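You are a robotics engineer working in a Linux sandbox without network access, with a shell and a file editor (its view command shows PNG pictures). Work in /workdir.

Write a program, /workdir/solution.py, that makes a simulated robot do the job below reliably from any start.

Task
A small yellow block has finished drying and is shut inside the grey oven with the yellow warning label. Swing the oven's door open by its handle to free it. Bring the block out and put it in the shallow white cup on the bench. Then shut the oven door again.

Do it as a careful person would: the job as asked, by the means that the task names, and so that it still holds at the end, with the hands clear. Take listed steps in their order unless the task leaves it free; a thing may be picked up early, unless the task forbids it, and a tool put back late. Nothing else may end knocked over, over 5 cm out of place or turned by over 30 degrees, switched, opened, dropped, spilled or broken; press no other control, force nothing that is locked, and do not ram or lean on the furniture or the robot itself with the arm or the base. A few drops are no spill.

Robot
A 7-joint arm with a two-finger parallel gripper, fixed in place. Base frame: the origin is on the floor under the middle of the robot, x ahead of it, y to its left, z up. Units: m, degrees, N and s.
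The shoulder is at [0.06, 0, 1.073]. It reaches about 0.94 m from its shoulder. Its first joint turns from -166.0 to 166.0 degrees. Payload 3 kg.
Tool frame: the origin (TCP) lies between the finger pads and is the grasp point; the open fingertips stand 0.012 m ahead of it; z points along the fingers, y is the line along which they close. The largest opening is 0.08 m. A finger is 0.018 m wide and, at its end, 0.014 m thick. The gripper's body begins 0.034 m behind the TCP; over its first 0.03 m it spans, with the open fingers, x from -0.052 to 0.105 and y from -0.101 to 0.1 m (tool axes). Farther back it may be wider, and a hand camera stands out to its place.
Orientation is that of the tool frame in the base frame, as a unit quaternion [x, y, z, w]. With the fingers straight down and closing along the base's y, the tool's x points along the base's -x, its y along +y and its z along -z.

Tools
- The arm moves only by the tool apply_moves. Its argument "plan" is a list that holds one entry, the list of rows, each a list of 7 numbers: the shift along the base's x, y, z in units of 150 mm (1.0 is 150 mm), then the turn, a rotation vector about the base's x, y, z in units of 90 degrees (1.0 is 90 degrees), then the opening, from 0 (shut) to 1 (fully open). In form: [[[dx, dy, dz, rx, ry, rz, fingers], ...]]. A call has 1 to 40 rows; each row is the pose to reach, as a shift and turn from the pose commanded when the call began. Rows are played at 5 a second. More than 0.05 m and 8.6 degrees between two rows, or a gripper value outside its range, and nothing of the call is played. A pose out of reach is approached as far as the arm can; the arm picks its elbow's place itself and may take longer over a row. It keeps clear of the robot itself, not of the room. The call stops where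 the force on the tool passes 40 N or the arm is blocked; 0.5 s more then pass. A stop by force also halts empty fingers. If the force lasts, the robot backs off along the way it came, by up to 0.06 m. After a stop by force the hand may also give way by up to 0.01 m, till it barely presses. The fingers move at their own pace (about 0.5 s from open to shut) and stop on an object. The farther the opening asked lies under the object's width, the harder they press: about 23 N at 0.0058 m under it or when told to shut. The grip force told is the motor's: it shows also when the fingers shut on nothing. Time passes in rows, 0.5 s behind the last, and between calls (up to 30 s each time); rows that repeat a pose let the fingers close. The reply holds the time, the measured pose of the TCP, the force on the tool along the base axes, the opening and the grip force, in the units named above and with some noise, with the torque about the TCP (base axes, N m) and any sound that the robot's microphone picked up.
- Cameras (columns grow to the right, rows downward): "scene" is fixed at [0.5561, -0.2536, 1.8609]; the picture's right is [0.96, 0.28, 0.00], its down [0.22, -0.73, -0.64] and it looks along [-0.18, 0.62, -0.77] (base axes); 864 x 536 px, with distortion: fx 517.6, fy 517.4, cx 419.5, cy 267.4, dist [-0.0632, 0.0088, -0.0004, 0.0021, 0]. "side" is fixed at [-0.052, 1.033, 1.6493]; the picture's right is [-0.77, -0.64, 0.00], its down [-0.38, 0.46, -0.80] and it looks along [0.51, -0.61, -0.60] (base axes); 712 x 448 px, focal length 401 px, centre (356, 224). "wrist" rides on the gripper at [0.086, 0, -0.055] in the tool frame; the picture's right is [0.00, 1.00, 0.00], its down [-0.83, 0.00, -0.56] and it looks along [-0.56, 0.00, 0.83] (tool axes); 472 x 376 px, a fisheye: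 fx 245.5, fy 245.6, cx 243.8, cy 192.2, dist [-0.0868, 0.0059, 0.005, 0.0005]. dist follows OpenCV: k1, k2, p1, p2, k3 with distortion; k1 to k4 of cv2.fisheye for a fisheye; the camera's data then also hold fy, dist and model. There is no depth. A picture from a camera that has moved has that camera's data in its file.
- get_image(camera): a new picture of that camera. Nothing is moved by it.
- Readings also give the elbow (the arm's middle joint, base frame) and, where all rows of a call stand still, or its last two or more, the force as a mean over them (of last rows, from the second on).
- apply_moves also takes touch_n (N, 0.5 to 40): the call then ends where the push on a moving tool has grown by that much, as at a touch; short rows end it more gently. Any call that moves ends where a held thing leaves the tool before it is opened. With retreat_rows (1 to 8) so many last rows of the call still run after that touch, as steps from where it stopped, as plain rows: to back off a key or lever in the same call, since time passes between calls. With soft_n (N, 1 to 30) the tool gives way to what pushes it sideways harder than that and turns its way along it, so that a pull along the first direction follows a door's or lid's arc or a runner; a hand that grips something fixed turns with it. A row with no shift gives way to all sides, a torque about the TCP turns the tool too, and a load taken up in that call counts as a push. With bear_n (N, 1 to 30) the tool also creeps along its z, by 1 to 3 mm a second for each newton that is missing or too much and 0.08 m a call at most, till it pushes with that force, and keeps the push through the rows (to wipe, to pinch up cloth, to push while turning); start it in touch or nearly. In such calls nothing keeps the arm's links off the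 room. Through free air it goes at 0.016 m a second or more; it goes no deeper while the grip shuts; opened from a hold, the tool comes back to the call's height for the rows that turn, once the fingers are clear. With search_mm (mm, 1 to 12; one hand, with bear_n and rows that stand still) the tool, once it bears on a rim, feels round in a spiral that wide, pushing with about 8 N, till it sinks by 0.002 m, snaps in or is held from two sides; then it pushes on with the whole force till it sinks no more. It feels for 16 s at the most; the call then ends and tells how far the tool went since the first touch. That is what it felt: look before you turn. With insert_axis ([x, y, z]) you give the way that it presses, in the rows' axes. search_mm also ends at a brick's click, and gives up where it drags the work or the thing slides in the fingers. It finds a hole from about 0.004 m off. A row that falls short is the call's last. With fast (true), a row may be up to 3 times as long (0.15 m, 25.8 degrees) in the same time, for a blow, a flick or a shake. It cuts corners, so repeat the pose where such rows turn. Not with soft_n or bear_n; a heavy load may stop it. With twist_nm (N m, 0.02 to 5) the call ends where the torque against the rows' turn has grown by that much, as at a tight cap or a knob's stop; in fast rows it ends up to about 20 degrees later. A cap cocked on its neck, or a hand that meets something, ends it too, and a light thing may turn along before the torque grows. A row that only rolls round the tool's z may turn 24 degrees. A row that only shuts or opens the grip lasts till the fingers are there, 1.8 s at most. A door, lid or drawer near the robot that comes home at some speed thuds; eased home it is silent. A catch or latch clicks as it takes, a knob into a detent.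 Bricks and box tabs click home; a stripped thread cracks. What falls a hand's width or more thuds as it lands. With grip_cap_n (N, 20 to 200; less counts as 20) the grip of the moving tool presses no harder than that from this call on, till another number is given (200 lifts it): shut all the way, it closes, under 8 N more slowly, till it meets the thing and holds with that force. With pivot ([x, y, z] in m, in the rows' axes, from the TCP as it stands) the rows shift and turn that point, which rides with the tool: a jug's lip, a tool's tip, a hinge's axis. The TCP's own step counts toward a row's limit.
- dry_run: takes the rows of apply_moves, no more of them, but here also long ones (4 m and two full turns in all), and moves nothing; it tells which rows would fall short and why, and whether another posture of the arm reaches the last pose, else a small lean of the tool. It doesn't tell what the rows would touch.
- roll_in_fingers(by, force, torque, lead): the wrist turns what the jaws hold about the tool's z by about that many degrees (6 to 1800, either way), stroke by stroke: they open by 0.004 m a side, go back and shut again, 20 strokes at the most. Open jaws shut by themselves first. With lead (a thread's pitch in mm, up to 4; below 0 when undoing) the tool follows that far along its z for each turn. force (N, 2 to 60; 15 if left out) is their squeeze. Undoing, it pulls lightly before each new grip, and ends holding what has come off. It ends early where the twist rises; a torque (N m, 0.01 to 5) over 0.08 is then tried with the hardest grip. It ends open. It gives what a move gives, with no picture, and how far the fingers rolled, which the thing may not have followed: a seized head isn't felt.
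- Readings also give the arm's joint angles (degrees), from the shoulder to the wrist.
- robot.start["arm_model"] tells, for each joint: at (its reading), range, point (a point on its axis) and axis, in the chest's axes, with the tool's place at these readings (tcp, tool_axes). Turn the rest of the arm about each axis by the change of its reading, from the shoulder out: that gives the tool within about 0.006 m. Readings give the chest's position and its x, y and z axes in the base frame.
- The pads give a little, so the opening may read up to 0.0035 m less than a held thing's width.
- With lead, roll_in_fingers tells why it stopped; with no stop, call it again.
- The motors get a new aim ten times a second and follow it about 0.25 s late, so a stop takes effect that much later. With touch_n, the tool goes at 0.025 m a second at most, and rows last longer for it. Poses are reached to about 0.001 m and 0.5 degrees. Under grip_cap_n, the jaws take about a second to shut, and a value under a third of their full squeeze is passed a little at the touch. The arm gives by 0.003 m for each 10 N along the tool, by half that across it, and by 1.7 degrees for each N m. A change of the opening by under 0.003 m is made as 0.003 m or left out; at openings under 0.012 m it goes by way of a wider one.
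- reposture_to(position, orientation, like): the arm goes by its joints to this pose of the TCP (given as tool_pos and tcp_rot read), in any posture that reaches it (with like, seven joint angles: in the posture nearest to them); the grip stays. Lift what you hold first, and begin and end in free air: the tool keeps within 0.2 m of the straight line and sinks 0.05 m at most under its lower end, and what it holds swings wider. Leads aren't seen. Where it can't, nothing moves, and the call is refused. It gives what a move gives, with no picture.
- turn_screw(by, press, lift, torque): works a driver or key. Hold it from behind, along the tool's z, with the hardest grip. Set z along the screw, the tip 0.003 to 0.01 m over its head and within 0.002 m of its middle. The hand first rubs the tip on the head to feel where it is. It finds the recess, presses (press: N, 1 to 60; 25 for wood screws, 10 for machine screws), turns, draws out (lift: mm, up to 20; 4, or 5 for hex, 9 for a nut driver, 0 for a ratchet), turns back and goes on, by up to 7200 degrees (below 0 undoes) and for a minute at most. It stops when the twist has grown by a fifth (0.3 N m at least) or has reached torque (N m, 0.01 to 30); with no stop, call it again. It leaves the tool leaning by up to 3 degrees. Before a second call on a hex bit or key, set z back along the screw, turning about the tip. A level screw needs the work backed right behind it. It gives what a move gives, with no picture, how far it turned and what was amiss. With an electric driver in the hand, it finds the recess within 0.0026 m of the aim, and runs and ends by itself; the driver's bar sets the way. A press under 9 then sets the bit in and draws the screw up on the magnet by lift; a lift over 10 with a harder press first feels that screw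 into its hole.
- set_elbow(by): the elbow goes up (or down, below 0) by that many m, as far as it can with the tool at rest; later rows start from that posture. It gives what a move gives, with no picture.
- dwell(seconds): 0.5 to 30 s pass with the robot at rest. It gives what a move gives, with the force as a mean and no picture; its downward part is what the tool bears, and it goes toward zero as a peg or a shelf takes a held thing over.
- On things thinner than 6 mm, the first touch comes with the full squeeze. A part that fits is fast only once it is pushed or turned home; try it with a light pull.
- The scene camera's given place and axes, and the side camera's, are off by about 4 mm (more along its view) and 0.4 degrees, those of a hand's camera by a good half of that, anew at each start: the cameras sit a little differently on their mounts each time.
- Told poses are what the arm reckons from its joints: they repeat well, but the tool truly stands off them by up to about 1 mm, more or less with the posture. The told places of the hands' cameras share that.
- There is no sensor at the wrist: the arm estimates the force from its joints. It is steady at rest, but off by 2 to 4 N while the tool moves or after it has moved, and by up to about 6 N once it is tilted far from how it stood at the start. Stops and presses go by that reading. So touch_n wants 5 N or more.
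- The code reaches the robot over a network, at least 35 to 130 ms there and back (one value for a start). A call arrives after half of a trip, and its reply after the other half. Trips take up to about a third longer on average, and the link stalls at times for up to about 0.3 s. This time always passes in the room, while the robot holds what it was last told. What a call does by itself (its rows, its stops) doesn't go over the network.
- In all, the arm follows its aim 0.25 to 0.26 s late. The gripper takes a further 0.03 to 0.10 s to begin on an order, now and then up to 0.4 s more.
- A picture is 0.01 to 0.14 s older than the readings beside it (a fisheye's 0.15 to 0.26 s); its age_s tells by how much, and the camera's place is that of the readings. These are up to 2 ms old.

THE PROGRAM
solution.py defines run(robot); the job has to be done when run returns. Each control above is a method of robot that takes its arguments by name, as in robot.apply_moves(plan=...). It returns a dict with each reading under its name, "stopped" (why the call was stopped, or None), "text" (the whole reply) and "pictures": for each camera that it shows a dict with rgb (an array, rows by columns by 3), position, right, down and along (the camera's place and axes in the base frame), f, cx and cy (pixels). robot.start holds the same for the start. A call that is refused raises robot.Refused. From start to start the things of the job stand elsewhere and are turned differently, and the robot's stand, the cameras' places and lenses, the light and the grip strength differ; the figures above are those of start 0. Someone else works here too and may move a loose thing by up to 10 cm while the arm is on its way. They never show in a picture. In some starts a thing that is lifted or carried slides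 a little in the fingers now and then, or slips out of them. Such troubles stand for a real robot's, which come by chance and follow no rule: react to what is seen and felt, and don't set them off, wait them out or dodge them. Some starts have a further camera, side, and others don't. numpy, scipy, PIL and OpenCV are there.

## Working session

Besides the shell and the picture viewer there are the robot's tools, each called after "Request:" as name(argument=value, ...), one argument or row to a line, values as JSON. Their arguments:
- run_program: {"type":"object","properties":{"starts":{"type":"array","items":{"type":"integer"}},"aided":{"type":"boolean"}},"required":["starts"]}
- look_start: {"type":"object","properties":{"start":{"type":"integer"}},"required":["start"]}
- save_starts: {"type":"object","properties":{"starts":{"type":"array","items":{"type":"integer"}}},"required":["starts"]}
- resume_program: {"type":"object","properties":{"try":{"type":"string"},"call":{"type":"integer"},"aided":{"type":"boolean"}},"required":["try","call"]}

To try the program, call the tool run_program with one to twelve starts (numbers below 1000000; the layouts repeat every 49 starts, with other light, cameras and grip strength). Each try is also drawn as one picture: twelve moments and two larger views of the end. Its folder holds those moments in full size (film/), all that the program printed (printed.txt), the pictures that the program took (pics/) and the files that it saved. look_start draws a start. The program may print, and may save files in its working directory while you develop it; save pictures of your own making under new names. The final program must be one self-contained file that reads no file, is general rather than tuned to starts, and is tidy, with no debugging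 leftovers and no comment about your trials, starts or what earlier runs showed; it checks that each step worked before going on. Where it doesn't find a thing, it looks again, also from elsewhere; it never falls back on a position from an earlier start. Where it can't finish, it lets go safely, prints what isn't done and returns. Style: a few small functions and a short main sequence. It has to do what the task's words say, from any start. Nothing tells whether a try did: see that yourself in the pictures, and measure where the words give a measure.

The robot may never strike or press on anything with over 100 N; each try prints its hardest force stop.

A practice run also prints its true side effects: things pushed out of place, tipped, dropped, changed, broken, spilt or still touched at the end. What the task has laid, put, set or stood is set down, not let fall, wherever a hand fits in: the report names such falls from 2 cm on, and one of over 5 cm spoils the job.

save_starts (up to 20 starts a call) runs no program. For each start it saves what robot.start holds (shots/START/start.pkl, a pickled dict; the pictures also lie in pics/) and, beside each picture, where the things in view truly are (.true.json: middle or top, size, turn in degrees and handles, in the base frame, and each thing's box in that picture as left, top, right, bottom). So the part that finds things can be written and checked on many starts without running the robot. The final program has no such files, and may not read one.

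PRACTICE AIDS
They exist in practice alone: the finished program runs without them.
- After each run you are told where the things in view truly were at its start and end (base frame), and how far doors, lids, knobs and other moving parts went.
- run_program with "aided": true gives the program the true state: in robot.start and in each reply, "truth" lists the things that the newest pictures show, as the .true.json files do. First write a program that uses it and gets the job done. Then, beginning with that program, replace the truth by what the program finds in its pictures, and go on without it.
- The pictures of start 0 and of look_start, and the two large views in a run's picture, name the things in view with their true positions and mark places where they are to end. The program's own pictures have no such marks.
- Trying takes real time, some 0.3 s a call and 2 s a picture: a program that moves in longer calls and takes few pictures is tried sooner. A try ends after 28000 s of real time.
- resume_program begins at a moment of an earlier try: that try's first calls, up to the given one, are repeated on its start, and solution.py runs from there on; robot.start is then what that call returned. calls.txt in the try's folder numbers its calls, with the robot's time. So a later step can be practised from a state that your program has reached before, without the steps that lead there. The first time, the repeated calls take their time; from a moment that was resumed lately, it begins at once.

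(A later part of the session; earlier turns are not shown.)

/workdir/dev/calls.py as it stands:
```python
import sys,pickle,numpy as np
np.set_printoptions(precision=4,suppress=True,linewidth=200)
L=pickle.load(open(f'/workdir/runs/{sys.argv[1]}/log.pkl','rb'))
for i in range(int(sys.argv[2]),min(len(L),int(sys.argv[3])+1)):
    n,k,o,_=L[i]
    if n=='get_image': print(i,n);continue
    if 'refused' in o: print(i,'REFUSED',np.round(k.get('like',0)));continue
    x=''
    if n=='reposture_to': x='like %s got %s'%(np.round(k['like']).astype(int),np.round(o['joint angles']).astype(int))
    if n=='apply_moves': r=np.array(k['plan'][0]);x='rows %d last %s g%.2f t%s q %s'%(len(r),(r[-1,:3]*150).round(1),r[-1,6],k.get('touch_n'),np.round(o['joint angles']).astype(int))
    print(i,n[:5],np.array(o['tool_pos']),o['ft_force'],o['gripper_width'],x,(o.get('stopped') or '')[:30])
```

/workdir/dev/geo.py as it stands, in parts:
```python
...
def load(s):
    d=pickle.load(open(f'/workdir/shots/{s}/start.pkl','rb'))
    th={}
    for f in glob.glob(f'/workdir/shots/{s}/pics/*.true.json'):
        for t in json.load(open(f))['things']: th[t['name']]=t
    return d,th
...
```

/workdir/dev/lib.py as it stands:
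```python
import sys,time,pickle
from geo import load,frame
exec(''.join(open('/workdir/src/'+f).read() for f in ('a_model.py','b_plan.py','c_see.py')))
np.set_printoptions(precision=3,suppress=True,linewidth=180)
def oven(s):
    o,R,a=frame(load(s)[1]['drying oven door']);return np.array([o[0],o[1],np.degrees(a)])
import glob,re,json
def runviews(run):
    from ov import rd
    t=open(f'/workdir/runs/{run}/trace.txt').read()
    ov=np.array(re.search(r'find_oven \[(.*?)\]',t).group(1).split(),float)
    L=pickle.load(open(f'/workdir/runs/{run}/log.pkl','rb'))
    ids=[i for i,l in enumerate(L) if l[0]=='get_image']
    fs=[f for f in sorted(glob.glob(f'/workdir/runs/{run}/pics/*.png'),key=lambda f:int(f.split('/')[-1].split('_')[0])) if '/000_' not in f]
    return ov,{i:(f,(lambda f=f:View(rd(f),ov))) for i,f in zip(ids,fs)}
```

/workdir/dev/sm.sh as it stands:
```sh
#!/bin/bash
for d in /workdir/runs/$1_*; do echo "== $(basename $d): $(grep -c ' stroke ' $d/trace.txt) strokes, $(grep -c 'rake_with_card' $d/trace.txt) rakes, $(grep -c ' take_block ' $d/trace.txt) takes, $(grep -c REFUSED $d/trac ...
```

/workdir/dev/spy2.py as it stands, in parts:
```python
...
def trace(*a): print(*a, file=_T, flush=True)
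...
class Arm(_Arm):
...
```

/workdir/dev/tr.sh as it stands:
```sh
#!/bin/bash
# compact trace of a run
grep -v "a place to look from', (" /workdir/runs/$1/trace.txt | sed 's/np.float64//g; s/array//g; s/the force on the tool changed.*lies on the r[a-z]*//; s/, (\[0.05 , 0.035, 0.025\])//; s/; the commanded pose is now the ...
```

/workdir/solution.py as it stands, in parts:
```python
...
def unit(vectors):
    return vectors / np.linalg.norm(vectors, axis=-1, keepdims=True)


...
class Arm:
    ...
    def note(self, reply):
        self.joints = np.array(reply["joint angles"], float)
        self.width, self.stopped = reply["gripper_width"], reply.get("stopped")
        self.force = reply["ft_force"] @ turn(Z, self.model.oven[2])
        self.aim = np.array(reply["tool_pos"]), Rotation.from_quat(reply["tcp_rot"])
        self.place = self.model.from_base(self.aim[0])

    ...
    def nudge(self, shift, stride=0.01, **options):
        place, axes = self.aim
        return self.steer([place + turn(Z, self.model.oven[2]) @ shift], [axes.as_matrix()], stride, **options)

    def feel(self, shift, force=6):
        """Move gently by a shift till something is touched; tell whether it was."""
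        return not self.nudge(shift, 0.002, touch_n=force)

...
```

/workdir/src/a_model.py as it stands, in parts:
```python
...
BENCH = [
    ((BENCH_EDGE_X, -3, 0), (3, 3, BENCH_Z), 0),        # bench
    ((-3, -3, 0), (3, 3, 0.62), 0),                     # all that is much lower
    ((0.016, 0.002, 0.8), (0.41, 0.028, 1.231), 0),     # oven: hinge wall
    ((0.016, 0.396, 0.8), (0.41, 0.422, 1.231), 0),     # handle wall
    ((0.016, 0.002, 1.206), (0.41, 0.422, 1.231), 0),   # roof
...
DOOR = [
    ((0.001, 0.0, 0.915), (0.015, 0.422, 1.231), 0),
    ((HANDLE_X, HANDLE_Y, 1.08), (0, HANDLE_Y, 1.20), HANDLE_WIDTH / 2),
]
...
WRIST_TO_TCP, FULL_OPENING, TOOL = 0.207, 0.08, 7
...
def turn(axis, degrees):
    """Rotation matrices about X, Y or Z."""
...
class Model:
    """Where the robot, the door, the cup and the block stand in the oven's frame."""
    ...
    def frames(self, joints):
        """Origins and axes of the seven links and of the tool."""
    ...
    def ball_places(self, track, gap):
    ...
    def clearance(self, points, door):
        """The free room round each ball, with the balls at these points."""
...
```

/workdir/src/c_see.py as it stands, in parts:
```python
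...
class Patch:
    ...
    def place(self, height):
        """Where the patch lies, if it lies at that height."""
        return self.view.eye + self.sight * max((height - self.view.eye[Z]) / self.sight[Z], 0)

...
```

Request:
run_program(
  starts=[109,99,61,103,68,62,83,89],
)

```text
start 109: the program ran to its end; ended at 408 s after 192 calls; force stops 0; side effects: none; picture: runs/025_start109/film.png
truly, at the start (base frame, m): drying oven door middle [0.869, 0.202, 1.073], turned to 0.0 degrees (shut 0.0, open 110.0); glue cup top [0.74, 0.425, 0.804], turned -79.0 degrees
truly, at the end (base frame, m): drying oven door middle [0.869, 0.202, 1.073], turned to 0.0 degrees (shut 0.0, open 110.0); glue block middle [0.737, 0.421, 0.816], turned 164.0 degrees; glue cup top [0.738, 0.422, 0.804], turned -78.0 degrees; small made-up carton front flap middle [1.094, 0.24, 1.554], turned to 100.0 degrees (shut 0.0, open 150.0); small made-up carton middle [1.168, 0.24, 1.47], turned -90.0 degrees; drying oven power switch middle [0.873, 0.35, 0.864], turned to -12.0 degrees (shut -12.0, open 12.0)
truly, parts that move: drying oven door turns from 0 (shut) to 110 (open) degrees: 0 at the start, 0 to 105.2 on the way, 0 at the end; drying oven power switch turns from -12 (shut) to 12 (open) degrees: -12 at the start, -12 to -12 on the way, -12 at the end; small made-up carton front flap turns from 0 (shut) to 150 (open) degrees: 100 at the start, 100 to 100 on the way, 100 at the end; small made-up carton right flap turns from 0 (shut) to 150 (open) degrees: 100 at the start, 100 to 100 on the way, 100 at the end; sample balance side door slides from 0 (shut) to 108 (open) mm: 0 at the start, 0 to 0 on the way, 0 at the end; sample balance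 tare button slides from 0 (shut) to 2 (open) mm: -0 at the start, -0 to -0 on the way, -0 at the end; pressure gauge needle turns from 0 (shut) to 270 (open) degrees: -0 at the start, -0 to -0 on the way, -0 at the end; sample clamp lever turns from 0 (shut) to 80 (open) degrees: 0 at the start, 0 to 0 on the way, 0 at the end
The block lies in the cup and the oven is shut.

start 99: the program ran to its end; ended at 861 s after 440 calls; force stops 0; side effects: sample tipped; sample on the floor; sample was pushed out of place; picture: runs/025_start99/film.png
truly, at the start (base frame, m): drying oven door middle [0.869, 0.152, 1.073], turned to 0.0 degrees (shut 0.0, open 110.0); glue cup top [0.802, 0.45, 0.804], turned 108.0 degrees
truly, at the end (base frame, m): drying oven door middle [0.655, -0.107, 1.073], turned to 104.6 degrees (shut 0.0, open 110.0); glue cup top [0.802, 0.45, 0.804], turned 108.0 degrees; pump button middle [0.844, -0.48, 0.895], slid to -0.0 (shut 0.0, open 0.003); gauge zero button middle [0.844, -0.54, 0.895], slid to -0.0 (shut 0.0, open 0.003); board sample middle [0.688, -0.18, 0.802], turned -90.0 degrees; board sample middle [0.688, -0.58, 0.802], turned -90.0 degrees; board strength tester power switch middle [0.843, -0.605, 0.894], turned to -12.0 degrees (shut -12.0, open 12.0); sample clamp ring middle [0.988, -0.48, 1.042], slid to 0.0 (shut 0.0, open 0.042); sample clamp lever middle [1.025, -0.48, 1.232], turned to 0.0 degrees (shut 0.0, open 80.0)
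truly, parts that move: drying oven door turns from 0 (shut) to 110 (open) degrees: 0 at the start, 0 to 104.6 on the way, 104.6 at the end; small made-up carton front flap turns from 0 (shut) to 150 (open) degrees: 100 at the start, 100 to 100 on the way, 100 at the end; drying oven power switch turns from -12 (shut) to 12 (open) degrees: -12 at the start, -12 to -12 on the way, -12 at the end; sample balance side door slides from 0 (shut) to 108 (open) mm: 0 at the start, 0 to 0 on the way, 0 at the end; sample balance tare button slides from 0 (shut) to 2 (open) mm: -0 at the start, -0 to -0 on the way, -0 at the end; pressure gauge needle turns from 0 (shut) to 270 (open) degrees: -0 at the start, -0 to -0 on the way, -0 at the end; drying oven wall switch turns from -12 (shut) to 12 (open) degrees: 12 at the start, 12 to 12 on the way, 12 at the end; sample clamp lever turns from 0 (shut) to 80 (open) degrees: 0 at the start, 0 to 0 on the way, 0 at the end
Trouble with the block: no cardboard sample is to be seen
Trouble with the block: no cardboard sample is to be seen
Trouble with the block: no cardboard sample is to be seen
Trouble with the block: no cardboard sample is to be seen
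Trouble with the block: no cardboard sample is to be seen
Trouble with the block: no cardboard sample is to be seen
Trouble with the block: no cardboard sample is to be seen
Trouble with the block: no cardboard sample is to be seen
Trouble with the block: no cardboard sample is to be seen
Not done: put the block into the cup, shut the door (the block has not been seen in the cup).

start 61: the program ran to its end; ended at 483 s after 245 calls; force stops 0; side effects: none; picture: runs/025_start61/film.png
truly, at the start (base frame, m): drying oven door middle [0.819, 0.152, 1.073], turned to 0.0 degrees (shut 0.0, open 110.0); glue cup top [0.63, 0.514, 0.804], turned -11.0 degrees
truly, at the end (base frame, m): drying oven door middle [0.819, 0.152, 1.073], turned to -0.0 degrees (shut 0.0, open 110.0); glue block middle [0.63, 0.513, 0.816], turned 178.0 degrees; glue cup top [0.63, 0.513, 0.804], turned -11.0 degrees; small made-up carton front flap middle [1.044, 0.19, 1.554], turned to 100.0 degrees (shut 0.0, open 150.0); small made-up carton middle [1.118, 0.19, 1.47], turned -90.0 degrees; drying oven power switch middle [0.823, 0.3, 0.864], turned to -12.0 degrees (shut -12.0, open 12.0)
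truly, parts that move: drying oven door turns from 0 (shut) to 110 (open) degrees: 0 at the start, 0 to 104.4 on the way, -0 at the end; small made-up carton front flap turns from 0 (shut) to 150 (open) degrees: 100 at the start, 100 to 100 on the way, 100 at the end; drying oven power switch turns from -12 (shut) to 12 (open) degrees: -12 at the start, -12 to -12 on the way, -12 at the end; sample balance side door slides from 0 (shut) to 108 (open) mm: 0 at the start, 0 to 0 on the way, 0 at the end; sample balance tare button slides from 0 (shut) to 2 (open) mm: -0 at the start, -0 to -0 on the way, -0 at the end; sample clamp lever turns from 0 (shut) to 80 (open) degrees: 0 at the start, 0 to 0 on the way, 0 at the end; small made-up carton left flap turns from 0 (shut) to 150 (open) degrees: 100 at the start, 100 to 100 on the way, 100 at the end; meter switch turns from -12 (shut) to 12 (open) degrees: -12 at the start, -12 to -12 on the way, -12 at the end
Trouble with the block: the block is nowhere to be seen
The block lies in the cup and the oven is shut.

start 103: the program ran to its end; ended at 1405 s after 694 calls; force stops 0; side effects: none; picture: runs/025_start103/film.png
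truly, at the start (base frame, m): drying oven door middle [0.869, 0.202, 1.073], turned to 0.0 degrees (shut 0.0, open 110.0); glue cup top [0.648, 0.496, 0.804], turned -154.0 degrees
truly, at the end (base frame, m): drying oven door middle [0.656, -0.06, 1.073], turned to 105.5 degrees (shut 0.0, open 110.0); glue cup top [0.648, 0.496, 0.804], turned -154.0 degrees; board sample middle [0.675, -0.341, 0.802], turned -90.0 degrees; pressure gauge needle middle [0.826, -0.315, 0.875], turned to -0.0 degrees (shut 0.0, open 270.0); pump button middle [0.844, -0.43, 0.895], slid to -0.0 (shut 0.0, open 0.003); gauge zero button middle [0.844, -0.49, 0.895], slid to -0.0 (shut 0.0, open 0.003); board sample middle [0.688, -0.53, 0.802], turned -90.0 degrees; board sample middle [0.688, -0.13, 0.802], turned -90.0 degrees; sample clamp ring middle [0.988, -0.43, 1.042], slid to 0.0 (shut 0.0, open 0.042); sample clamp lever middle [1.025, -0.43, 1.232], turned to 0.0 degrees (shut 0.0, open 80.0)
truly, parts that move: drying oven door turns from 0 (shut) to 110 (open) degrees: 0 at the start, 0 to 105.5 on the way, 105.5 at the end; small made-up carton front flap turns from 0 (shut) to 150 (open) degrees: 100 at the start, 100 to 100 on the way, 100 at the end; drying oven power switch turns from -12 (shut) to 12 (open) degrees: -12 at the start, -12 to -12 on the way, -12 at the end; sample balance side door slides from 0 (shut) to 108 (open) mm: 0 at the start, 0 to 0 on the way, 0 at the end; sample balance tare button slides from 0 (shut) to 2 (open) mm: -0 at the start, -0 to -0 on the way, -0 at the end; sample clamp lever turns from 0 (shut) to 80 (open) degrees: 0 at the start, 0 to 0 on the way, 0 at the end; sample clamp ring slides from 0 (shut) to 42 (open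) mm: 0 at the start, 0 to 0 on the way, 0 at the end; pressure gauge needle turns from 0 (shut) to 270 (open) degrees: -0 at the start, -0 to -0 on the way, -0 at the end
Trouble with the block: there is no clear way to draw the block forward
Trouble with the block: there is no clear way to draw the block forward
Trouble with the block: there is no clear way to draw the block forward
Trouble with the block: there is no clear way to draw the block forward
Trouble with the block: there is no clear way to draw the block forward
Trouble with the block: there is no clear way to draw the block forward
Trouble with the block: there is no clear way to draw the block forward
Trouble with the block: there is no clear way to draw the block forward
Trouble with the block: there is no clear way to draw the block forward
Not done: put the block into the cup, shut the door (the block has not been seen in the cup).

start 68: the program ran to its end; ended at 438 s after 211 calls; force stops 0; side effects: none; picture: runs/025_start68/film.png
truly, at the start (base frame, m): drying oven door middle [0.869, 0.152, 1.073], turned to 0.0 degrees (shut 0.0, open 110.0); glue cup top [0.734, 0.408, 0.804], turned -107.0 degrees
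truly, at the end (base frame, m): drying oven door middle [0.869, 0.152, 1.073], turned to -0.0 degrees (shut 0.0, open 110.0); glue block middle [0.737, 0.407, 0.816], turned -161.0 degrees; glue cup top [0.735, 0.408, 0.804], turned -107.0 degrees; small made-up carton front flap middle [1.094, 0.19, 1.554], turned to 100.0 degrees (shut 0.0, open 150.0); small made-up carton middle [1.168, 0.19, 1.47], turned -90.0 degrees; drying oven power switch middle [0.873, 0.3, 0.864], turned to -12.0 degrees (shut -12.0, open 12.0)
truly, parts that move: drying oven door turns from 0 (shut) to 110 (open) degrees: 0 at the start, 0 to 106.2 on the way, -0 at the end; small made-up carton front flap turns from 0 (shut) to 150 (open) degrees: 100 at the start, 100 to 100 on the way, 100 at the end; drying oven power switch turns from -12 (shut) to 12 (open) degrees: -12 at the start, -12 to -12 on the way, -12 at the end; sample balance side door slides from 0 (shut) to 108 (open) mm: 0 at the start, 0 to 0 on the way, 0 at the end; sample balance tare button slides from 0 (shut) to 2 (open) mm: -0 at the start, -0 to -0 on the way, -0 at the end; sample clamp lever turns from 0 (shut) to 80 (open) degrees: 0 at the start, 0 to 0 on the way, 0 at the end; pump button slides from 0 (shut) to 3 (open) mm: -0 at the start, -0 to -0 on the way, -0 at the end; sample clamp ring slides from 0 (shut) to 42 (open) mm: 0 at the start, 0 to 0 on the way, 0 at the end
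The block lies in the cup and the oven is shut.

start 62: the program ran to its end; ended at 309 s after 148 calls; force stops 0; side effects: none; picture: runs/025_start62/film.png
truly, at the start (base frame, m): drying oven door middle [0.819, 0.102, 1.073], turned to 0.0 degrees (shut 0.0, open 110.0); glue cup top [0.605, 0.444, 0.804], turned 143.0 degrees
truly, at the end (base frame, m): drying oven door middle [0.819, 0.102, 1.073], turned to -0.0 degrees (shut 0.0, open 110.0); glue block middle [0.607, 0.441, 0.816], turned 140.0 degrees; glue cup top [0.605, 0.443, 0.804], turned 143.0 degrees; small made-up carton middle [1.118, 0.14, 1.47], turned -90.0 degrees; drying oven power switch middle [0.823, 0.25, 0.864], turned to -12.0 degrees (shut -12.0, open 12.0)
truly, parts that move: drying oven door turns from 0 (shut) to 110 (open) degrees: 0 at the start, 0 to 104.8 on the way, -0 at the end; drying oven power switch turns from -12 (shut) to 12 (open) degrees: -12 at the start, -12 to -12 on the way, -12 at the end; sample balance side door slides from 0 (shut) to 108 (open) mm: 0 at the start, 0 to 0 on the way, 0 at the end; sample balance tare button slides from 0 (shut) to 2 (open) mm: -0 at the start, -0 to -0 on the way, -0 at the end; pump button slides from 0 (shut) to 3 (open) mm: -0 at the start, -0 to -0 on the way, -0 at the end; sample clamp lever turns from 0 (shut) to 80 (open) degrees: 0 at the start, 0 to 0 on the way, 0 at the end; drying oven wall switch turns from -12 (shut) to 12 (open) degrees: 12 at the start, 12 to 12 on the way, 12 at the end
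The block lies in the cup and the oven is shut.

start 83: the program ran to its end; ended at 534 s after 265 calls; force stops 3, the hardest at 40 N; side effects: none; picture: runs/025_start83/film.png
truly, at the start (base frame, m): drying oven door middle [0.348, 0.519, 1.073], turned to 0.0 degrees (shut 0.0, open 110.0); glue cup top [0.016, 0.591, 0.804], turned 129.0 degrees
truly, at the end (base frame, m): drying oven door middle [0.348, 0.519, 1.073], turned to -0.0 degrees (shut 0.0, open 110.0); glue block middle [0.015, 0.592, 0.816], turned -29.0 degrees; glue cup top [0.015, 0.591, 0.804], turned 128.0 degrees; small made-up carton front flap middle [0.31, 0.744, 1.554], turned to 100.0 degrees (shut 0.0, open 150.0); small made-up carton middle [0.31, 0.818, 1.47], turned 0.0 degrees; drying oven power switch middle [0.2, 0.523, 0.864], turned to -12.0 degrees (shut -12.0, open 12.0)
truly, parts that move: drying oven door turns from 0 (shut) to 110 (open) degrees: 0 at the start, 0 to 82.6 on the way, -0 at the end; small made-up carton front flap turns from 0 (shut) to 150 (open) degrees: 100 at the start, 100 to 100 on the way, 100 at the end; drying oven power switch turns from -12 (shut) to 12 (open) degrees: -12 at the start, -12 to -12 on the way, -12 at the end; sample balance side door slides from 0 (shut) to 108 (open) mm: 0 at the start, 0 to 0 on the way, 0 at the end; sample balance tare button slides from 0 (shut) to 2 (open) mm: -0 at the start, -0 to -0 on the way, -0 at the end; drying oven wall switch turns from -12 (shut) to 12 (open) degrees: 12 at the start, 12 to 12 on the way, 12 at the end; small made-up carton right flap turns from 0 (shut) to 150 (open) degrees: 100 at the start, 100 to 100 on the way, 100 at the end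; sample clamp lever turns from 0 (shut) to 80 (open) degrees: 0 at the start, 0 to 0 on the way, 0 at the end
Trouble with the block: the arm was stopped on its way: stopped in row 3: the force on the tool passed its limit at 40 N (the readings are from after the stop); the commanded pose is now the measured one
Trouble with the block: the arm was stopped on its way: the force on the tool passed its limit at 40 N (the readings are from after the stop); the commanded pose is now the measured one
Trouble with the block: the arm was stopped on its way: the force on the tool passed its limit at 40 N (the readings are from after the stop); the commanded pose is now the measured one
Trouble with the block: there is no clear way to slide the card
Trouble with the block: the arm was stopped on its way: stopped in row 4: the held thing left the tool; the commanded pose is now the measured one
The block has slipped from the fingers.
Trouble with the block: the block is not where it was
The block lies in the cup and the oven is shut.

start 89: the program ran to its end; ended at 295 s after 156 calls; force stops 7, the hardest at 40 N; side effects: none; picture: runs/025_start89/film.png
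truly, at the start (base frame, m): drying oven door middle [0.769, -0.198, 1.073], turned to 0.0 degrees (shut 0.0, open 110.0); glue cup top [0.81, 0.118, 0.804], turned -134.0 degrees
truly, at the end (base frame, m): drying oven door middle [0.551, -0.391, 1.073], turned to 86.5 degrees (shut 0.0, open 110.0); glue block middle [0.831, -0.159, 1.032], turned 61.0 degrees; glue cup top [0.81, 0.118, 0.804], turned -134.0 degrees; drying oven power switch middle [0.773, -0.05, 0.864], turned to -12.0 degrees (shut -12.0, open 12.0); glue cup middle [0.81, 0.118, 0.823], turned -134.0 degrees; sample balance side door middle [0.848, 0.239, 0.992], slid to 0.0 (shut 0.0, open 0.108); sample balance tare button middle [0.729, 0.28, 0.861], slid to -0.0 (shut 0.0, open 0.002)
truly, parts that move: drying oven door turns from 0 (shut) to 110 (open) degrees: 0 at the start, 0 to 86.5 on the way, 86.5 at the end; small made-up carton front flap turns from 0 (shut) to 150 (open) degrees: 100 at the start, 100 to 100 on the way, 100 at the end; drying oven power switch turns from -12 (shut) to 12 (open) degrees: -12 at the start, -12 to -12 on the way, -12 at the end; small made-up carton right flap turns from 0 (shut) to 150 (open) degrees: 100 at the start, 100 to 100 on the way, 100 at the end; small made-up carton left flap turns from 0 (shut) to 150 (open) degrees: 100 at the start, 100 to 100 on the way, 100 at the end; sample balance side door slides from 0 (shut) to 108 (open) mm: 0 at the start, 0 to 0 on the way, 0 at the end; sample balance tare button slides from 0 (shut) to 2 (open) mm: -0 at the start, -0 to -0 on the way, -0 at the end
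Trouble with the block: the arm was stopped on its way: stopped in row 3: the force on the tool passed its limit at 40 N (the readings are from after the stop); the commanded pose is now the measured one
Trouble with the block: the arm was stopped on its way: stopped in row 3: the force on the tool passed its limit at 40 N (the readings are from after the stop); the commanded pose is now the measured one
Trouble with the block: the block is not where it was
Trouble with the block: the arm was stopped on its way: stopped in row 3: the force on the tool passed its limit at 40 N (the readings are from after the stop); the commanded pose is now the measured one
Trouble with the block: the arm was stopped on its way: stopped in row 2: the force on the tool changed by as much as was asked; the commanded pose now lies on the row's line, as far along as the tool got
Trouble with the block: the arm was stopped on its way: stopped in row 3: the force on the tool passed its limit at 40 N (the readings are from after the stop); the commanded pose is now the measured one
Trouble with the block: the arm was stopped on its way: stopped in row 2: the force on the tool passed its limit at 40 N (the readings are from after the stop); the commanded pose is now the measured one
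Trouble with the block: the arm was stopped on its way: stopped in row 3: the force on the tool passed its limit at 40 N (the readings are from after the stop); the commanded pose is now the measured one
Trouble with the block: the arm was stopped on its way: stopped in row 2: the force on the tool passed its limit at 40 N (the readings are from after the stop); the commanded pose is now the measured one
Not done: put the block into the cup, shut the door (the block has not been seen in the cup).
```

```bash
cd /workdir; dev/sm.sh 025
```

```text
== 025_start103: 10 strokes, 10 rakes, 0 takes, 0 refused, Fmax 8, cpu 322 calls 695, door ((106.0), (([  0.001,  -0.003, 104.799]), (0.07759
Trouble with the block: there is no clear way to draw the block forward
Trouble with the block: there is no clear way to draw the block forward
Trouble with the block: there is no clear way to draw the block forward
Trouble with the block: there is no clear way to draw the block forward
Trouble with the block: there is no clear way to draw the block forward
Trouble with the block: there is no clear way to draw the block forward
Trouble with the block: there is no clear way to draw the block forward
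Trouble with the block: there is no clear way to draw the block forward
Trouble with the block: there is no clear way to draw the block forward
Not done: put the block into the cup, shut the door (the block has not been seen in the cup).
== 025_start109: 1 strokes, 1 rakes, 2 takes, 0 refused, Fmax 8, cpu 88 calls 193, door ((1.0), (([-0.002, -0.002, -0.141]), (0.0575888671
== 025_start61: 1 strokes, 1 rakes, 2 takes, 0 refused, Fmax 10, cpu 108 calls 246, door ((0.8), (([-0.002,  0.002,  0.013]), (0.0853303444
Trouble with the block: the block is nowhere to be seen
== 025_start62: 2 strokes, 0 rakes, 2 takes, 0 refused, Fmax 8, cpu 70 calls 149, door ((0.6), (([-0.002,  0.002, -0.32 ]), (0.0682972106
== 025_start68: 2 strokes, 1 rakes, 2 takes, 0 refused, Fmax 13, cpu 95 calls 212, door ((-0.2), (([-0.001, -0.001, -0.638]), (0.089409512
== 025_start83: 3 strokes, 0 rakes, 7 takes, 0 refused, Fmax 10, cpu 134 calls 266, door ((0.2), (([ 0.001, -0.001, -0.009]), (0.0709002164
Trouble with the block: the arm was stopped on its way: stopped in row 3: the force on the tool passed its limit at 40 N (the readings are from after the stop); the comma
Trouble with the block: the arm was stopped on its way: the force on the tool passed its limit at 40 N (the readings are from after the stop); the commanded pose is now t
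Trouble with the block: the arm was stopped on its way: the force on the tool passed its limit at 40 N (the readings are from after the stop); the commanded pose is now t
Trouble with the block: there is no clear way to slide the card
Trouble with the block: the arm was stopped on its way: stopped in row 4: the held thing left the tool; the commanded pose is now the measured one
The block has slipped from the fingers.
Trouble with the block: the block is not where it was
== 025_start89: 1 strokes, 0 rakes, 9 takes, 0 refused, Fmax 6, cpu 89 calls 157, door ((86.4), (([ 0.001,  0.001, 86.606]), (0.068841433
Trouble with the block: the arm was stopped on its way: stopped in row 3: the force on the tool passed its limit at 40 N (the readings are from after the stop); the comma
Trouble with the block: the arm was stopped on its way: stopped in row 3: the force on the tool passed its limit at 40 N (the readings are from after the stop); the comma
Trouble with the block: the block is not where it was
Trouble with the block: the arm was stopped on its way: stopped in row 3: the force on the tool passed its limit at 40 N (the readings are from after the stop); the comma
Trouble with the block: the arm was stopped on its way: stopped in row 2: the force on the tool changed by as much as was asked; the commanded pose now lies on the row's 
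Trouble with the block: the arm was stopped on its way: stopped in row 3: the force on the tool passed its limit at 40 N (the readings are from after the stop); the comma
Trouble with the block: the arm was stopped on its way: stopped in row 2: the force on the tool passed its limit at 40 N (the readings are from after the stop); the comma
Trouble with the block: the arm was stopped on its way: stopped in row 3: the force on the tool passed its limit at 40 N (the readings are from after the stop); the comma
Trouble with the block: the arm was stopped on its way: stopped in row 2: the force on the tool passed its limit at 40 N (the readings are from after the stop); the comma
Not done: put the block into the cup, shut the door (the block has not been seen in the cup).
== 025_start99: 3 strokes, 3 rakes, 0 takes, 0 refused, Fmax 7, cpu 214 calls 441, door ((105.8), (([  0.   ,  -0.004, 104.358]), (0.05689
Trouble with the block: no cardboard sample is to be seen
Trouble with the block: no cardboard sample is to be seen
Trouble with the block: no cardboard sample is to be seen
Trouble with the block: no cardboard sample is to be seen
Trouble with the block: no cardboard sample is to be seen
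Trouble with the block: no cardboard sample is to be seen
Trouble with the block: no cardboard sample is to be seen
Trouble with the block: no cardboard sample is to be seen
Trouble with the block: no cardboard sample is to be seen
Not done: put the block into the cup, shut the door (the block has not been seen in the cup).
```

```bash
cd /workdir; dev/tr.sh 025_start89 170 | sed -n 5,32p; echo; dev/tr.sh 025_start83 170 | sed -n 5,32p
```

```text
12 plan ('swing the door', ((1.7), [86.685, 1.178, 35.973, 36.055, 35.704, 8.447, -2.45, -9.224], [-13, -6, 9, 114, 14, 37, -21])) 3.9s
29 pull_handle ('Fmax 6', 0.04) 5.9s
34 spot_door ((86.4), (([ 0.001,  0.001, 86.606]), (0.0688414332916252)), 'believed 86.7') 0.1s
38 spot_block (([0.142, 0.284, 1.032]), 60) 0.1s
44 spot_block (([0.133, 0.283, 1.032]), 61) 0.1s
44 plan ('draw the block forward', ((0.8), [32.341, 75.0, 15.872, 0.049, 0.02, -0.04, 1.0], [-8, 12, -14, 119, 104, 54, 72])) 3.2s
  STOP 50 apply_moves 5 stopped in row 7:  [-1.2, -1.0, 1.1] 0.049
54 stroke ('Fmax 6', 0.049) 2.1s
59 spot_block (([0.064, 0.251, 1.032]), 61) 0.1s
59 plan ('take the block', ((9.7), [-0.746, 42.433, 0.143, 15.547, 0.005], [7, 12, -18, 117, -41, 14, 57])) 1.6s
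  STOP 66 apply_moves None stopped in row 3: the force on the tool passed its limit at 40 N (the readings are from after the stop); the c [-1.0, -0.7, 1.2] 0.08
67 take_block TROUBLE the arm was stopped on its way: stopped in row 3: the force on the tool passed its limit at 40 N (the readings are from after the stop)
73 spot_block (([0.07 , 0.25 , 1.032]), 62) 0.1s
73 plan ('take the block', ((9.3), [-1.149, 47.4, -0.42, 8.0, 0.005], [-3, 14, -9, 116, -65, 11, 78])) 1.8s
  STOP 77 apply_moves None stopped in row 3: the force on the tool passed its limit at 40 N (the readings are from after the stop); the c [-0.7, 0.1, -1.5] 0.08
78 take_block TROUBLE the arm was stopped on its way: stopped in row 3: the force on the tool passed its limit at 40 N (the readings are from after the stop)
85 spot_block (([0.064, 0.251, 1.032]), 62) 0.1s
85 plan ('take the block', ((7.0), [-1.07, 57.532, 0.046, 8.0, 0.005], [47, 29, -49, 120, 55, -14, -19])) 1.5s
91 take_block TROUBLE the block is not where it was
95 spot_block (([0.065, 0.251, 1.032]), 61) 0.1s
95 plan ('take the block', ((8.8), [-0.836, 42.539, -0.085, 9.377, 0.005], [61, 39, -72, 117, 53, 16, -12])) 1.6s
  STOP 99 apply_moves None stopped in row 3: the force on the tool passed its limit at 40 N (the readings are from after the stop); the c [0.0, 0.6, 1.4] 0.08
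100 take_block TROUBLE the arm was stopped on its way: stopped in row 3: the force on the tool passed its limit at 40 N (the readings are from after the stop)
105 spot_block (([0.064, 0.252, 1.032]), 61) 0.1s
105 plan ('take the block', ((10.1), [-0.892, 42.291, 0.099, 17.512, 0.005], [64, 42, -76, 115, 57, 21, -13])) 1.6s
  STOP 112 apply_moves 12 stopped in row 2:  [-1.5, -0.3, -1.3] 0.08
113 take_block TROUBLE the arm was stopped on its way: stopped in row 2: 's line, as far along as the tool got
117 spot_block (([0.065, 0.252, 1.032]), 62) 0.1s

18 plan ('swing the door', ((1.8), [82.799, 1.178, 33.566, 36.903, 33.269, -0.733, 0.143, -11.128], [78, -37, -4, 141, 8, 44, -20])) 3.8s
35 pull_handle ('Fmax 9', 0.0399) 5.8s
40 spot_door ((81.8), (([-0.002,  0.002, 82.748]), (0.0653712926500642)), 'believed 82.8') 0.1s
44 spot_block (([0.237, 0.192, 1.032]), 31) 0.1s
48 spot_block (([0.242, 0.191, 1.032]), 32) 0.1s
48 plan ('draw the block forward', ((2.3), [-43.426, 75.0, -6.587, 0.08, 0.03, -0.001, 1.0], [-47, 53, 100, 145, -152, 46, -82])) 3.4s
  STOP 59 apply_moves 5 stopped in row 7:  [-0.4, 4.3, 1.2] 0.0799
63 stroke ('Fmax 10', 0.0799) 4.1s
67 spot_block (([0.051, 0.19 , 1.032]), 32) 0.1s
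67 plan ('take the block', ((11.7), [-0.263, 43.423, 0.415, 57.634, 0.006], [14, 5, 35, 112, 46, 60, -97])) 1.7s
  STOP 76 apply_moves None stopped in row 3: the force on the tool passed its limit at 40 N (the readings are from after the stop); the c [2.4, 0.6, 2.5] 0.069
77 take_block TROUBLE the arm was stopped on its way: stopped in row 3: the force on the tool passed its limit at 40 N (the readings are from after the stop)
82 spot_block (([0.061, 0.194, 1.032]), 32) 0.1s
82 plan ('take the block', None) 3.3s
82 plan ('draw the block forward', ((0.4), [9.853, 69.014, -25.0, 0.001, 0.037, -0.012, 1.0], [15, -4, 32, 136, 100, 50, 22])) 3.2s
  STOP 89 apply_moves 5 stopped in row 6:  [0.4, 4.5, 2.1] 0.0
93 stroke ('Fmax 7', 0.0) 2.1s
98 spot_block (([0.051, 0.189, 1.032]), 32) 0.1s
98 plan ('take the block', ((12.4), [0.231, 43.617, 0.057, 58.096, 0.006], [4, 6, 45, 112, 45, 59, -96])) 1.6s
  STOP 105 reposture_to None the force on the tool passed its limit at 40 N (the readings are from after the stop); the commanded pose is n [3.6, 0.7, 1.9] 0.0686
105 take_block TROUBLE the arm was stopped on its way: the force on the tool passed its limit at 40 N (the readings are from after the stop)
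110 spot_block (([0.062, 0.193, 1.032]), 32) 0.1s
110 plan ('take the block', None) 3.6s
110 plan ('draw the block forward', ((0.5), [10.587, 69.136, -25.0, 0.001, 0.04, -0.01, 1.0], [12, -3, 34, 135, 99, 51, 22])) 3.3s
  STOP 117 apply_moves 5 stopped in row 6:  [1.9, 3.6, 4.4] 0.0
121 stroke ('Fmax 10', 0.0) 2.3s
126 spot_block (([0.051, 0.189, 1.032]), 31) 0.1s
126 plan ('take the block', ((12.6), [-0.144, 43.231, -0.177, 58.132, 0.007], [-11, 8, 61, 112, 41, 57, -94])) 1.8s
```

```bash
cd /workdir; dev/tr.sh 025_start99 170 | grep -v "spot_card\|slide\|STOP.*apply_moves 5\|take the card" | sed -n 8,32p; echo; dev/tr.sh 025_start103 170 | grep -v "spot_card\|slide\|STOP.*apply_moves 5\|take the card" | sed -n 8,22p; echo;  dev/tr.sh 025_start61 170 | grep "spot_block\|draw the"
```

```text
38 spot_block (([0.193, 0.057, 1.032]), 96) 0.1s
42 spot_block (([0.194, 0.056, 1.032]), 95) 0.1s
42 plan ('draw the block forward', None) 3.7s
74 plan ('draw the block forward', ((1.5), [-30.934, 73.055, -14.842, 0.004, 0.012, -0.039, 1.0], [-3, 16, 29, 114, -103, 58, -75])) 2.6s
86 stroke ('Fmax 3', 0.0032) 5.4s
97 rake_with_card ('Fmax 4', 0.0302) 11.4s
128 spot_block (([0.219, 0.049, 1.032]), 86) 0.1s
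128 plan ('draw the block forward', None) 3.5s
157 plan ('draw the block forward', ((2.5), [-29.578, 73.051, -15.13, 0.004, 0.086, -0.007, 0.996], [-26, 23, 56, 115, -110, 65, -77])) 2.5s
169 stroke ('Fmax 3', 0.0032) 5.2s
181 rake_with_card ('Fmax 3', 0.0302) 11.0s
209 spot_block (([0.244, 0.048, 1.032]), 83) 0.1s
209 plan ('draw the block forward', None) 3.2s
239 plan ('draw the block forward', ((5.4), [-25.189, 73.361, -15.214, 0.004, 0.3, 0.114, 0.569], [31, 11, -15, 119, -109, 41, -68])) 2.1s
252 stroke ('Fmax 2', 0.0032) 4.6s
  STOP 254 reposture_to None the held thing left the tool [-0.7, -1.6, -1.8] 0.0
256 rake_with_card TROUBLE the arm was stopped on its way: the held thing left the tool
277 spot_block (([0.267, 0.052, 1.032]), 70) 0.1s
277 plan ('draw the block forward', None) 2.9s
296 spot_block (([0.271, 0.053, 1.032]), 70) 0.1s
296 plan ('draw the block forward', None) 3.2s
318 spot_block (([0.27 , 0.051, 1.032]), 71) 0.1s
339 spot_block (([0.27 , 0.051, 1.032]), 71) 0.1s
358 spot_block (([0.268, 0.052, 1.032]), 71) 0.1s
380 spot_block (([0.271, 0.053, 1.032]), 70) 0.1s

39 spot_block (([0.256, 0.14 , 1.032]), 144) 0.1s
43 spot_block (([0.26 , 0.142, 1.032]), 143) 0.1s
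43 plan ('draw the block forward', None) 3.6s
74 plan ('draw the block forward', ((9.4), [-6.396, 72.762, -15.815, 0.004, 0.22, 0.193, 0.445], [-19, 10, 34, 120, -133, 31, -62])) 2.2s
82 plan ('draw the block forward', ((8.7), [-9.257, 71.526, -20.306, 0.004, 0.154, 0.157, 0.373], [-96, -46, 106, 131, 11, -26, -166])) 2.0s
92 stroke ('Fmax 4', 0.0035) 9.7s
104 rake_with_card ('Fmax 4', 0.0301) 15.7s
132 spot_block (([0.295, 0.135, 1.032]), 148) 0.1s
132 plan ('draw the block forward', None) 3.4s
162 plan ('draw the block forward', None) 3.6s
162 stroke TROUBLE there is no clear way to draw the block forward
168 rake_with_card TROUBLE there is no clear way to draw the block forward
197 spot_block (([0.29 , 0.138, 1.032]), 150) 0.1s
197 plan ('draw the block forward', None) 3.4s
226 plan ('draw the block forward', None) 3.4s

40 spot_block None 0.1s
44 spot_block None 0.1s
48 spot_block (([0.253, 0.273, 1.032]), 138) 0.1s
52 spot_block None 0.1s
56 spot_block None 0.0s
60 spot_block None 0.0s
64 spot_block None 0.0s
70 spot_block None 0.1s
75 spot_block (([0.252, 0.276, 1.032]), 169) 0.1s
81 spot_block (([0.256, 0.275, 1.032]), 164) 0.1s
81 plan ('draw the block forward', None) 3.7s
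112 plan ('draw the block forward', ((3.0), [-0.953, 72.938, -15.788, 0.004, -0.028, 0.008, 0.691], [-15, 3, 35, 127, -135, 30, -57])) 2.2s
172 spot_block (([0.129, 0.258, 1.032]), 172) 0.1s
197 spot_block (([-0.138,  0.384,  0.812]), 168) 0.1s
220 spot_block (([-0.181,  0.57 ,  0.817]), 0) 0.0s
```

```bash
cd /workdir/dev; cat > c19.py <<'E'
from lib import *
def stop(run,i,door):
    ov,V=runviews(run);L=pickle.load(open(f'/workdir/runs/{run}/log.pkl','rb'))
    m=Model(np.array([.06,0,1.073]));m.oven=ov;m.bench_boxes,m.door_boxes=BENCH,DOOR;m.door=door
    o=L[i][2];q=np.array(o['joint angles']);P=m.ball_places(q[None],o['gripper_width']);c=m.clearance(P,door)[0];P=P[:,0].T
    pl,ax=m.frames(q);print(run,i,'tcp',pl[TOOL],'z',ax[TOOL][:,2],'x',ax[TOOL][:,0],'F',np.array(o['ft_force'])@turn(Z,ov[2]),'M',np.array(o['moment'])@turn(Z,ov[2]))
    for k in np.argsort(c)[:3]: print('    clr %.1f'%(c[k]*1000),m.balls.link[k],m.balls.place[k]*1000,m.balls.radius[k],P[k])
    # the shelf's front edge in the tool frame
    for name,e in (('shelf',[0.023,0,1.02]),):
        pts=np.array([[e[0],y,e[2]] for y in np.arange(0.03,0.4,0.002)]);loc=(pts-pl[TOOL])@ax[TOOL]
        for yy in (-0.03,-0.015,0,0.015,0.03): print('      ',name,(loc[np.abs(loc[:,1]-yy).argmin()]*1000).round(),end='')
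        print()
if __name__=='__main__':
    for i in (66,77,99,112): stop('025_start89',i,86.7)
    for i in (76,105): stop('025_start83',i,82.8)
E
python3 c19.py; python3 calls.py 025_start89 64 67; python3 calls.py 025_start89 110 113;  python3 calls.py 025_start83 73 77
```

```text
025_start89 66 tcp [-0.013  0.294  1.064] z [ 0.59  -0.318 -0.742] x [-0.65   0.359 -0.67 ] F [-0.996 -0.706  1.2  ] M [-0.009 -0.17   0.35 ]
    clr 2.1 7 [-10.  93. -43.] 0.009 [0.013 0.385 1.103]
    clr 7.7 7 [ 10.  93. -43.] 0.009 [-0.     0.393  1.089]
    clr 25.0 7 [-10.  70. -43.] 0.009 [0.002 0.365 1.103]
       shelf [-14. -30.  71.]       shelf [ -7. -14.  65.]       shelf [-1. -0. 60.]       shelf [ 5. 16. 54.]       shelf [11. 30. 49.]
025_start89 77 tcp [0.011 0.28  1.051] z [ 0.652 -0.342 -0.676] x [-0.598  0.317 -0.736] F [-0.701  0.096 -1.5  ] M [-0.178 -0.321  0.17 ]
    clr 6.6 7 [ 10.  93. -43.] 0.009 [0.02  0.38  1.073]
    clr 13.0 7 [-10.  93. -43.] 0.009 [0.032 0.374 1.087]
    clr 15.9 7 [ 7.  3. 10.] 0.003 [0.033 0.317 1.039]
       shelf [  3. -30.  43.]       shelf [  8. -16.  37.]       shelf [13.  0. 31.]       shelf [18. 14. 25.]       shelf [24. 30. 19.]
025_start89 99 tcp [0.017 0.275 1.049] z [ 0.595 -0.318 -0.738] x [-0.649  0.353 -0.674] F [-0.004  0.6    1.4  ] M [-0.07  0.03  0.17]
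    clr 13.2 7 [ 10.  93. -43.] 0.009 [0.029 0.374 1.075]
    clr 14.4 7 [ 7.  3. 10.] 0.003 [0.038 0.312 1.037]
    clr 14.4 7 [ 7. 12. 10.] 0.003 [0.043 0.32  1.037]
       shelf [  3. -29.  37.]       shelf [  8. -15.  32.]       shelf [15.  1. 26.]       shelf [20. 15. 21.]       shelf [27. 30. 16.]
025_start89 112 tcp [0.02  0.274 1.057] z [ 0.61  -0.306 -0.73 ] x [-0.642  0.35  -0.683] F [-1.498 -0.309 -1.3  ] M [-0.079 -0.23   0.32 ]
    clr 13.7 7 [ 10.  93. -43.] 0.009 [0.031 0.373 1.084]
    clr 20.7 7 [-10.  93. -43.] 0.009 [0.044 0.366 1.097]
    clr 23.1 7 [ 7.  3. 10.] 0.003 [0.042 0.312 1.046]
       shelf [ 12. -30.  39.]       shelf [ 18. -16.  35.]       shelf [24.  0. 29.]       shelf [29. 14. 24.]       shelf [36. 30. 19.]
025_start83 76 tcp [0.01  0.164 1.115] z [ 0.593  0.357 -0.721] x [-0.619 -0.371 -0.692] F [ 0.604 -2.399  2.5  ] M [-0.04  0.23 -0.06]
    clr 8.3 7 [  0. -77. -88.] 0.025 [-0.003  0.067  1.179]
    clr 9.5 7 [  15.  -68. -130.] 0.024 [-0.042  0.054  1.198]
    clr 10.5 7 [-36.   0. -66.] 0.019 [-0.007  0.154  1.188]
       shelf [ 68. -29.  67.]       shelf [ 62. -16.  73.]       shelf [55. -0. 79.]       shelf [48. 15. 86.]       shelf [42. 31. 92.]
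025_start83 105 tcp [-0.     0.162  1.13 ] z [ 0.575  0.373 -0.728] x [-0.629 -0.369 -0.685] F [ 0.706 -3.599  1.9  ] M [-0.02  0.19  0.28]
    clr 4.3 7 [  15.  -68. -130.] 0.024 [-0.049  0.05   1.212]
    clr 4.9 7 [  0. -77. -88.] 0.025 [-0.01   0.063  1.192]
    clr 6.2 7 [-48. -12. -51.] 0.005 [0.007 0.15  1.199]
       shelf [ 67. -30.  86.]       shelf [ 60. -14.  93.]       shelf [54. -1. 99.]       shelf [ 48.  15. 106.]       shelf [ 41.  30. 113.]
64 repos [ 0.6635 -0.2013  1.0566] [-2.0, 0.1, -0.3] 0.08 like [  0   5 -18 126 -14  18  51] got [ -4   6 -15 126 -14  18  51] 
65 repos [ 0.7369 -0.106   1.0701] [-0.4, -0.6, -0.7] 0.08 like [  7  12 -18 117 -41  14  57] got [  5  12 -16 117 -42  15  57] 
66 apply [ 0.752  -0.115   1.0642] [-1.0, -0.7, 1.2] 0.08 rows 3 last [ 45.9 -26.1 -15. ] g1.00 tNone q [  3  15 -15 114 -39  14  54] stopped in row 3: the force on
67 apply [ 0.7364 -0.1068  1.0704] [0.5, 0.8, -0.2] 0.08 rows 2 last [-15.5   8.7   5.7] g1.00 tNone q [  5  12 -16 117 -42  15  57] 
110 apply [ 0.7823 -0.1349  1.0563] [-4.4, -4.2, -0.2] 0.08 rows 3 last [ 45.4 -26.9 -16.6] g1.00 tNone q [ 50  45 -67 105  58  22 -14] 
111 get_image
112 apply [ 0.7852 -0.1346  1.0576] [-1.5, -0.3, -1.3] 0.08 rows 5 last [ 46.5 -22.8 -16. ] g1.00 t12 q [ 49  44 -65 104  58  20 -16] stopped in row 2: the force on
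113 apply [ 0.7365 -0.1063  1.0729] [1.5, 1.6, -0.6] 0.08 rows 5 last [-47.9  28.2  15.8] g1.00 tNone q [ 63  41 -76 115  54  20 -10] 
73 repos [0.3596 0.3793 0.9641] [1.1, -0.5, -0.2] 0.069 like [ -2  -1  55 136  -9  49 -88] got [ -6  -1  59 136  -9  49 -89] 
74 repos [0.375  0.4482 1.0327] [2.3, 0.8, 1.1] 0.069 like [  6   2  45 124  18  54 -92] got [  6   2  45 123  18  54 -92] 
75 repos [0.3975 0.5149 1.1306] [0.7, -1.2, -3.4] 0.069 like [ 14   5  35 112  46  60 -97] got [ 14   5  34 112  47  59 -97] 
76 apply [0.3922 0.5253 1.1152] [2.4, 0.6, 2.5] 0.069 rows 3 last [-15.2  25.8 -45.6] g0.86 tNone q [ 15   6  35 113  47  56 -97] stopped in row 3: the force on
77 apply [0.3979 0.515  1.1302] [2.7, -1.5, -1.7] 0.069 rows 2 last [ 5.4 -9.7 16.3] g0.86 tNone q [ 14   5  34 112  47  60 -97] 
```

```bash
cd /workdir; grep -h "find_oven" runs/025_start89/trace.txt runs/025_start83/trace.txt runs/025_start99/trace.txt runs/025_start103/trace.txt; cat > dev/x2.py <<'E'

def experiment(robot):
    robot.start.setdefault("pictures", {})
    arm = Arm(robot); m = arm.model
    m.oven = np.array(OVEN); m.bench_boxes, m.door_boxes = BENCH, DOOR; m.door = DOORA
    arm.note(robot.start); arm.gap = arm.width
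    def wrench():
        r = robot.dwell(seconds=1.0)
        return np.array(r['ft_force']), np.array(r['moment']), r
    way = unit(np.array(WAY)) @ turn(Z, m.oven[2])
    f0, m0, _ = wrench()
    arm.feel(0.07 * way, 6)
    f0b, m0b, r = wrench(); arm.note(r)
    trace('touch', arm.place, arm.joints, f0b - f0)
    for k in range(3):
        arm.nudge(0.002 * way, bearing=True)
        f, mo, r = wrench()
        R = Rotation.from_quat(r['tcp_rot']).as_matrix()
        F, M = (f - f0) @ R, (mo - m0) @ R
        trace('F oven', (f - f0) @ turn(Z, m.oven[2]), 'tool F', F, 'M', M, 'line pt', np.cross(F, M) / (F @ F) * 1000, 'dir', unit(F), r['joint angles'])
        if np.linalg.norm(F) > 22: break
    for c in ('scene', 'side', 'wrist'):
        try: robot.get_image(camera=c)
        except robot.Refused: pass
E
OV=$(grep -o "find_oven \[[^]]*\]" runs/025_start89/trace.txt | sed 's/find_oven \[ *//; s/\]//; s/  */,/g'); (cat src/*.py dev/spy2.py dev/x2.py; echo "OVEN=[$OV];DOORA=86.7;WAY=[46.5,-22.8,-16]") > solution.py
```

```text
8 find_oven [ 0.763 -0.409 -0.355] 5.2s
14 find_oven [ 0.557  0.515 89.912] 6.4s
8 find_oven [ 0.861 -0.058 -0.083] 5.1s
8 find_oven [ 0.863 -0.013  0.168] 5.1s
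```

Request:
resume_program(
  try="025_start89",
  call=110,
)

```text
start 89: the program ran to its end; ended at 222 s after 12 calls; force stops 3, the hardest at 40 N; side effects: none; picture: runs/026_start89/film.png
truly, at the start (base frame, m): drying oven door middle [0.769, -0.198, 1.073], turned to 0.0 degrees (shut 0.0, open 110.0); glue cup top [0.81, 0.118, 0.804], turned -134.0 degrees
truly, at the end (base frame, m): drying oven door middle [0.551, -0.391, 1.073], turned to 86.5 degrees (shut 0.0, open 110.0); glue block middle [0.831, -0.159, 1.032], turned 61.0 degrees; glue cup top [0.81, 0.118, 0.804], turned -134.0 degrees; drying oven power switch middle [0.773, -0.05, 0.864], turned to -12.0 degrees (shut -12.0, open 12.0); glue cup middle [0.81, 0.118, 0.823], turned -134.0 degrees; sample balance side door middle [0.848, 0.239, 0.992], slid to 0.0 (shut 0.0, open 0.108)
truly, parts that move: drying oven door turns from 0 (shut) to 110 (open) degrees: 0 at the start, 0 to 86.5 on the way, 86.5 at the end; small made-up carton front flap turns from 0 (shut) to 150 (open) degrees: 100 at the start, 100 to 100 on the way, 100 at the end; drying oven power switch turns from -12 (shut) to 12 (open) degrees: -12 at the start, -12 to -12 on the way, -12 at the end; small made-up carton right flap turns from 0 (shut) to 150 (open) degrees: 100 at the start, 100 to 100 on the way, 100 at the end; small made-up carton left flap turns from 0 (shut) to 150 (open) degrees: 100 at the start, 100 to 100 on the way, 100 at the end; sample balance side door slides from 0 (shut) to 108 (open) mm: 0 at the start, 0 to 0 on the way, 0 at the end; sample balance tare button slides from 0 (shut) to 2 (open) mm: -0 at the start, -0 to -0 on the way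, -0 at the end
```

```bash
cd /workdir; cat runs/026_start89/trace.txt | cut -c1-260; ls runs/026_start89/pics | tail -8
```

```text
  STOP 2 apply_moves 6 stopped in row 3: the force on the tool changed by as much as was asked; the commanded pose now lies on the ro [-1.5, -1.3, -1.4] 0.08
touch [0.019 0.275 1.057] [ 49.1  44.4 -66.  104.3  57.9  21.4 -14.5] [-0.7 -0.3  0.7]
F oven [-0.798 -0.305  0.6  ] tool F [-0.003 -0.633 -0.83 ] M [-0.376  0.011  0.006] line pt [   4.577  286.653 -218.839] dir [-0.003 -0.607 -0.795] [48.8, 44.6, -65.7, 104.0, 58.0, 21.2, -14.5]
F oven [-2.196 -0.714  0.5  ] tool F [ 0.819 -1.652 -1.476] M [-0.51  -0.116 -0.119] line pt [   4.497  152.324 -167.935] dir [ 0.347 -0.699 -0.625] [48.4, 44.6, -65.4, 103.7, 58.1, 21.2, -14.7]
F oven [-1.194 -1.007  2.   ] tool F [-0.946 -1.406 -1.889] M [-0.421  0.076  0.007] line pt [  20.614  124.37  -102.945] dir [-0.373 -0.554 -0.744] [47.9, 44.8, -65.1, 103.2, 58.2, 21.3, -14.6]
cpu 1 calls 13
149_scene.json
149_scene.png
150_side.json
150_side.png
151_wrist.json
151_wrist.png
```

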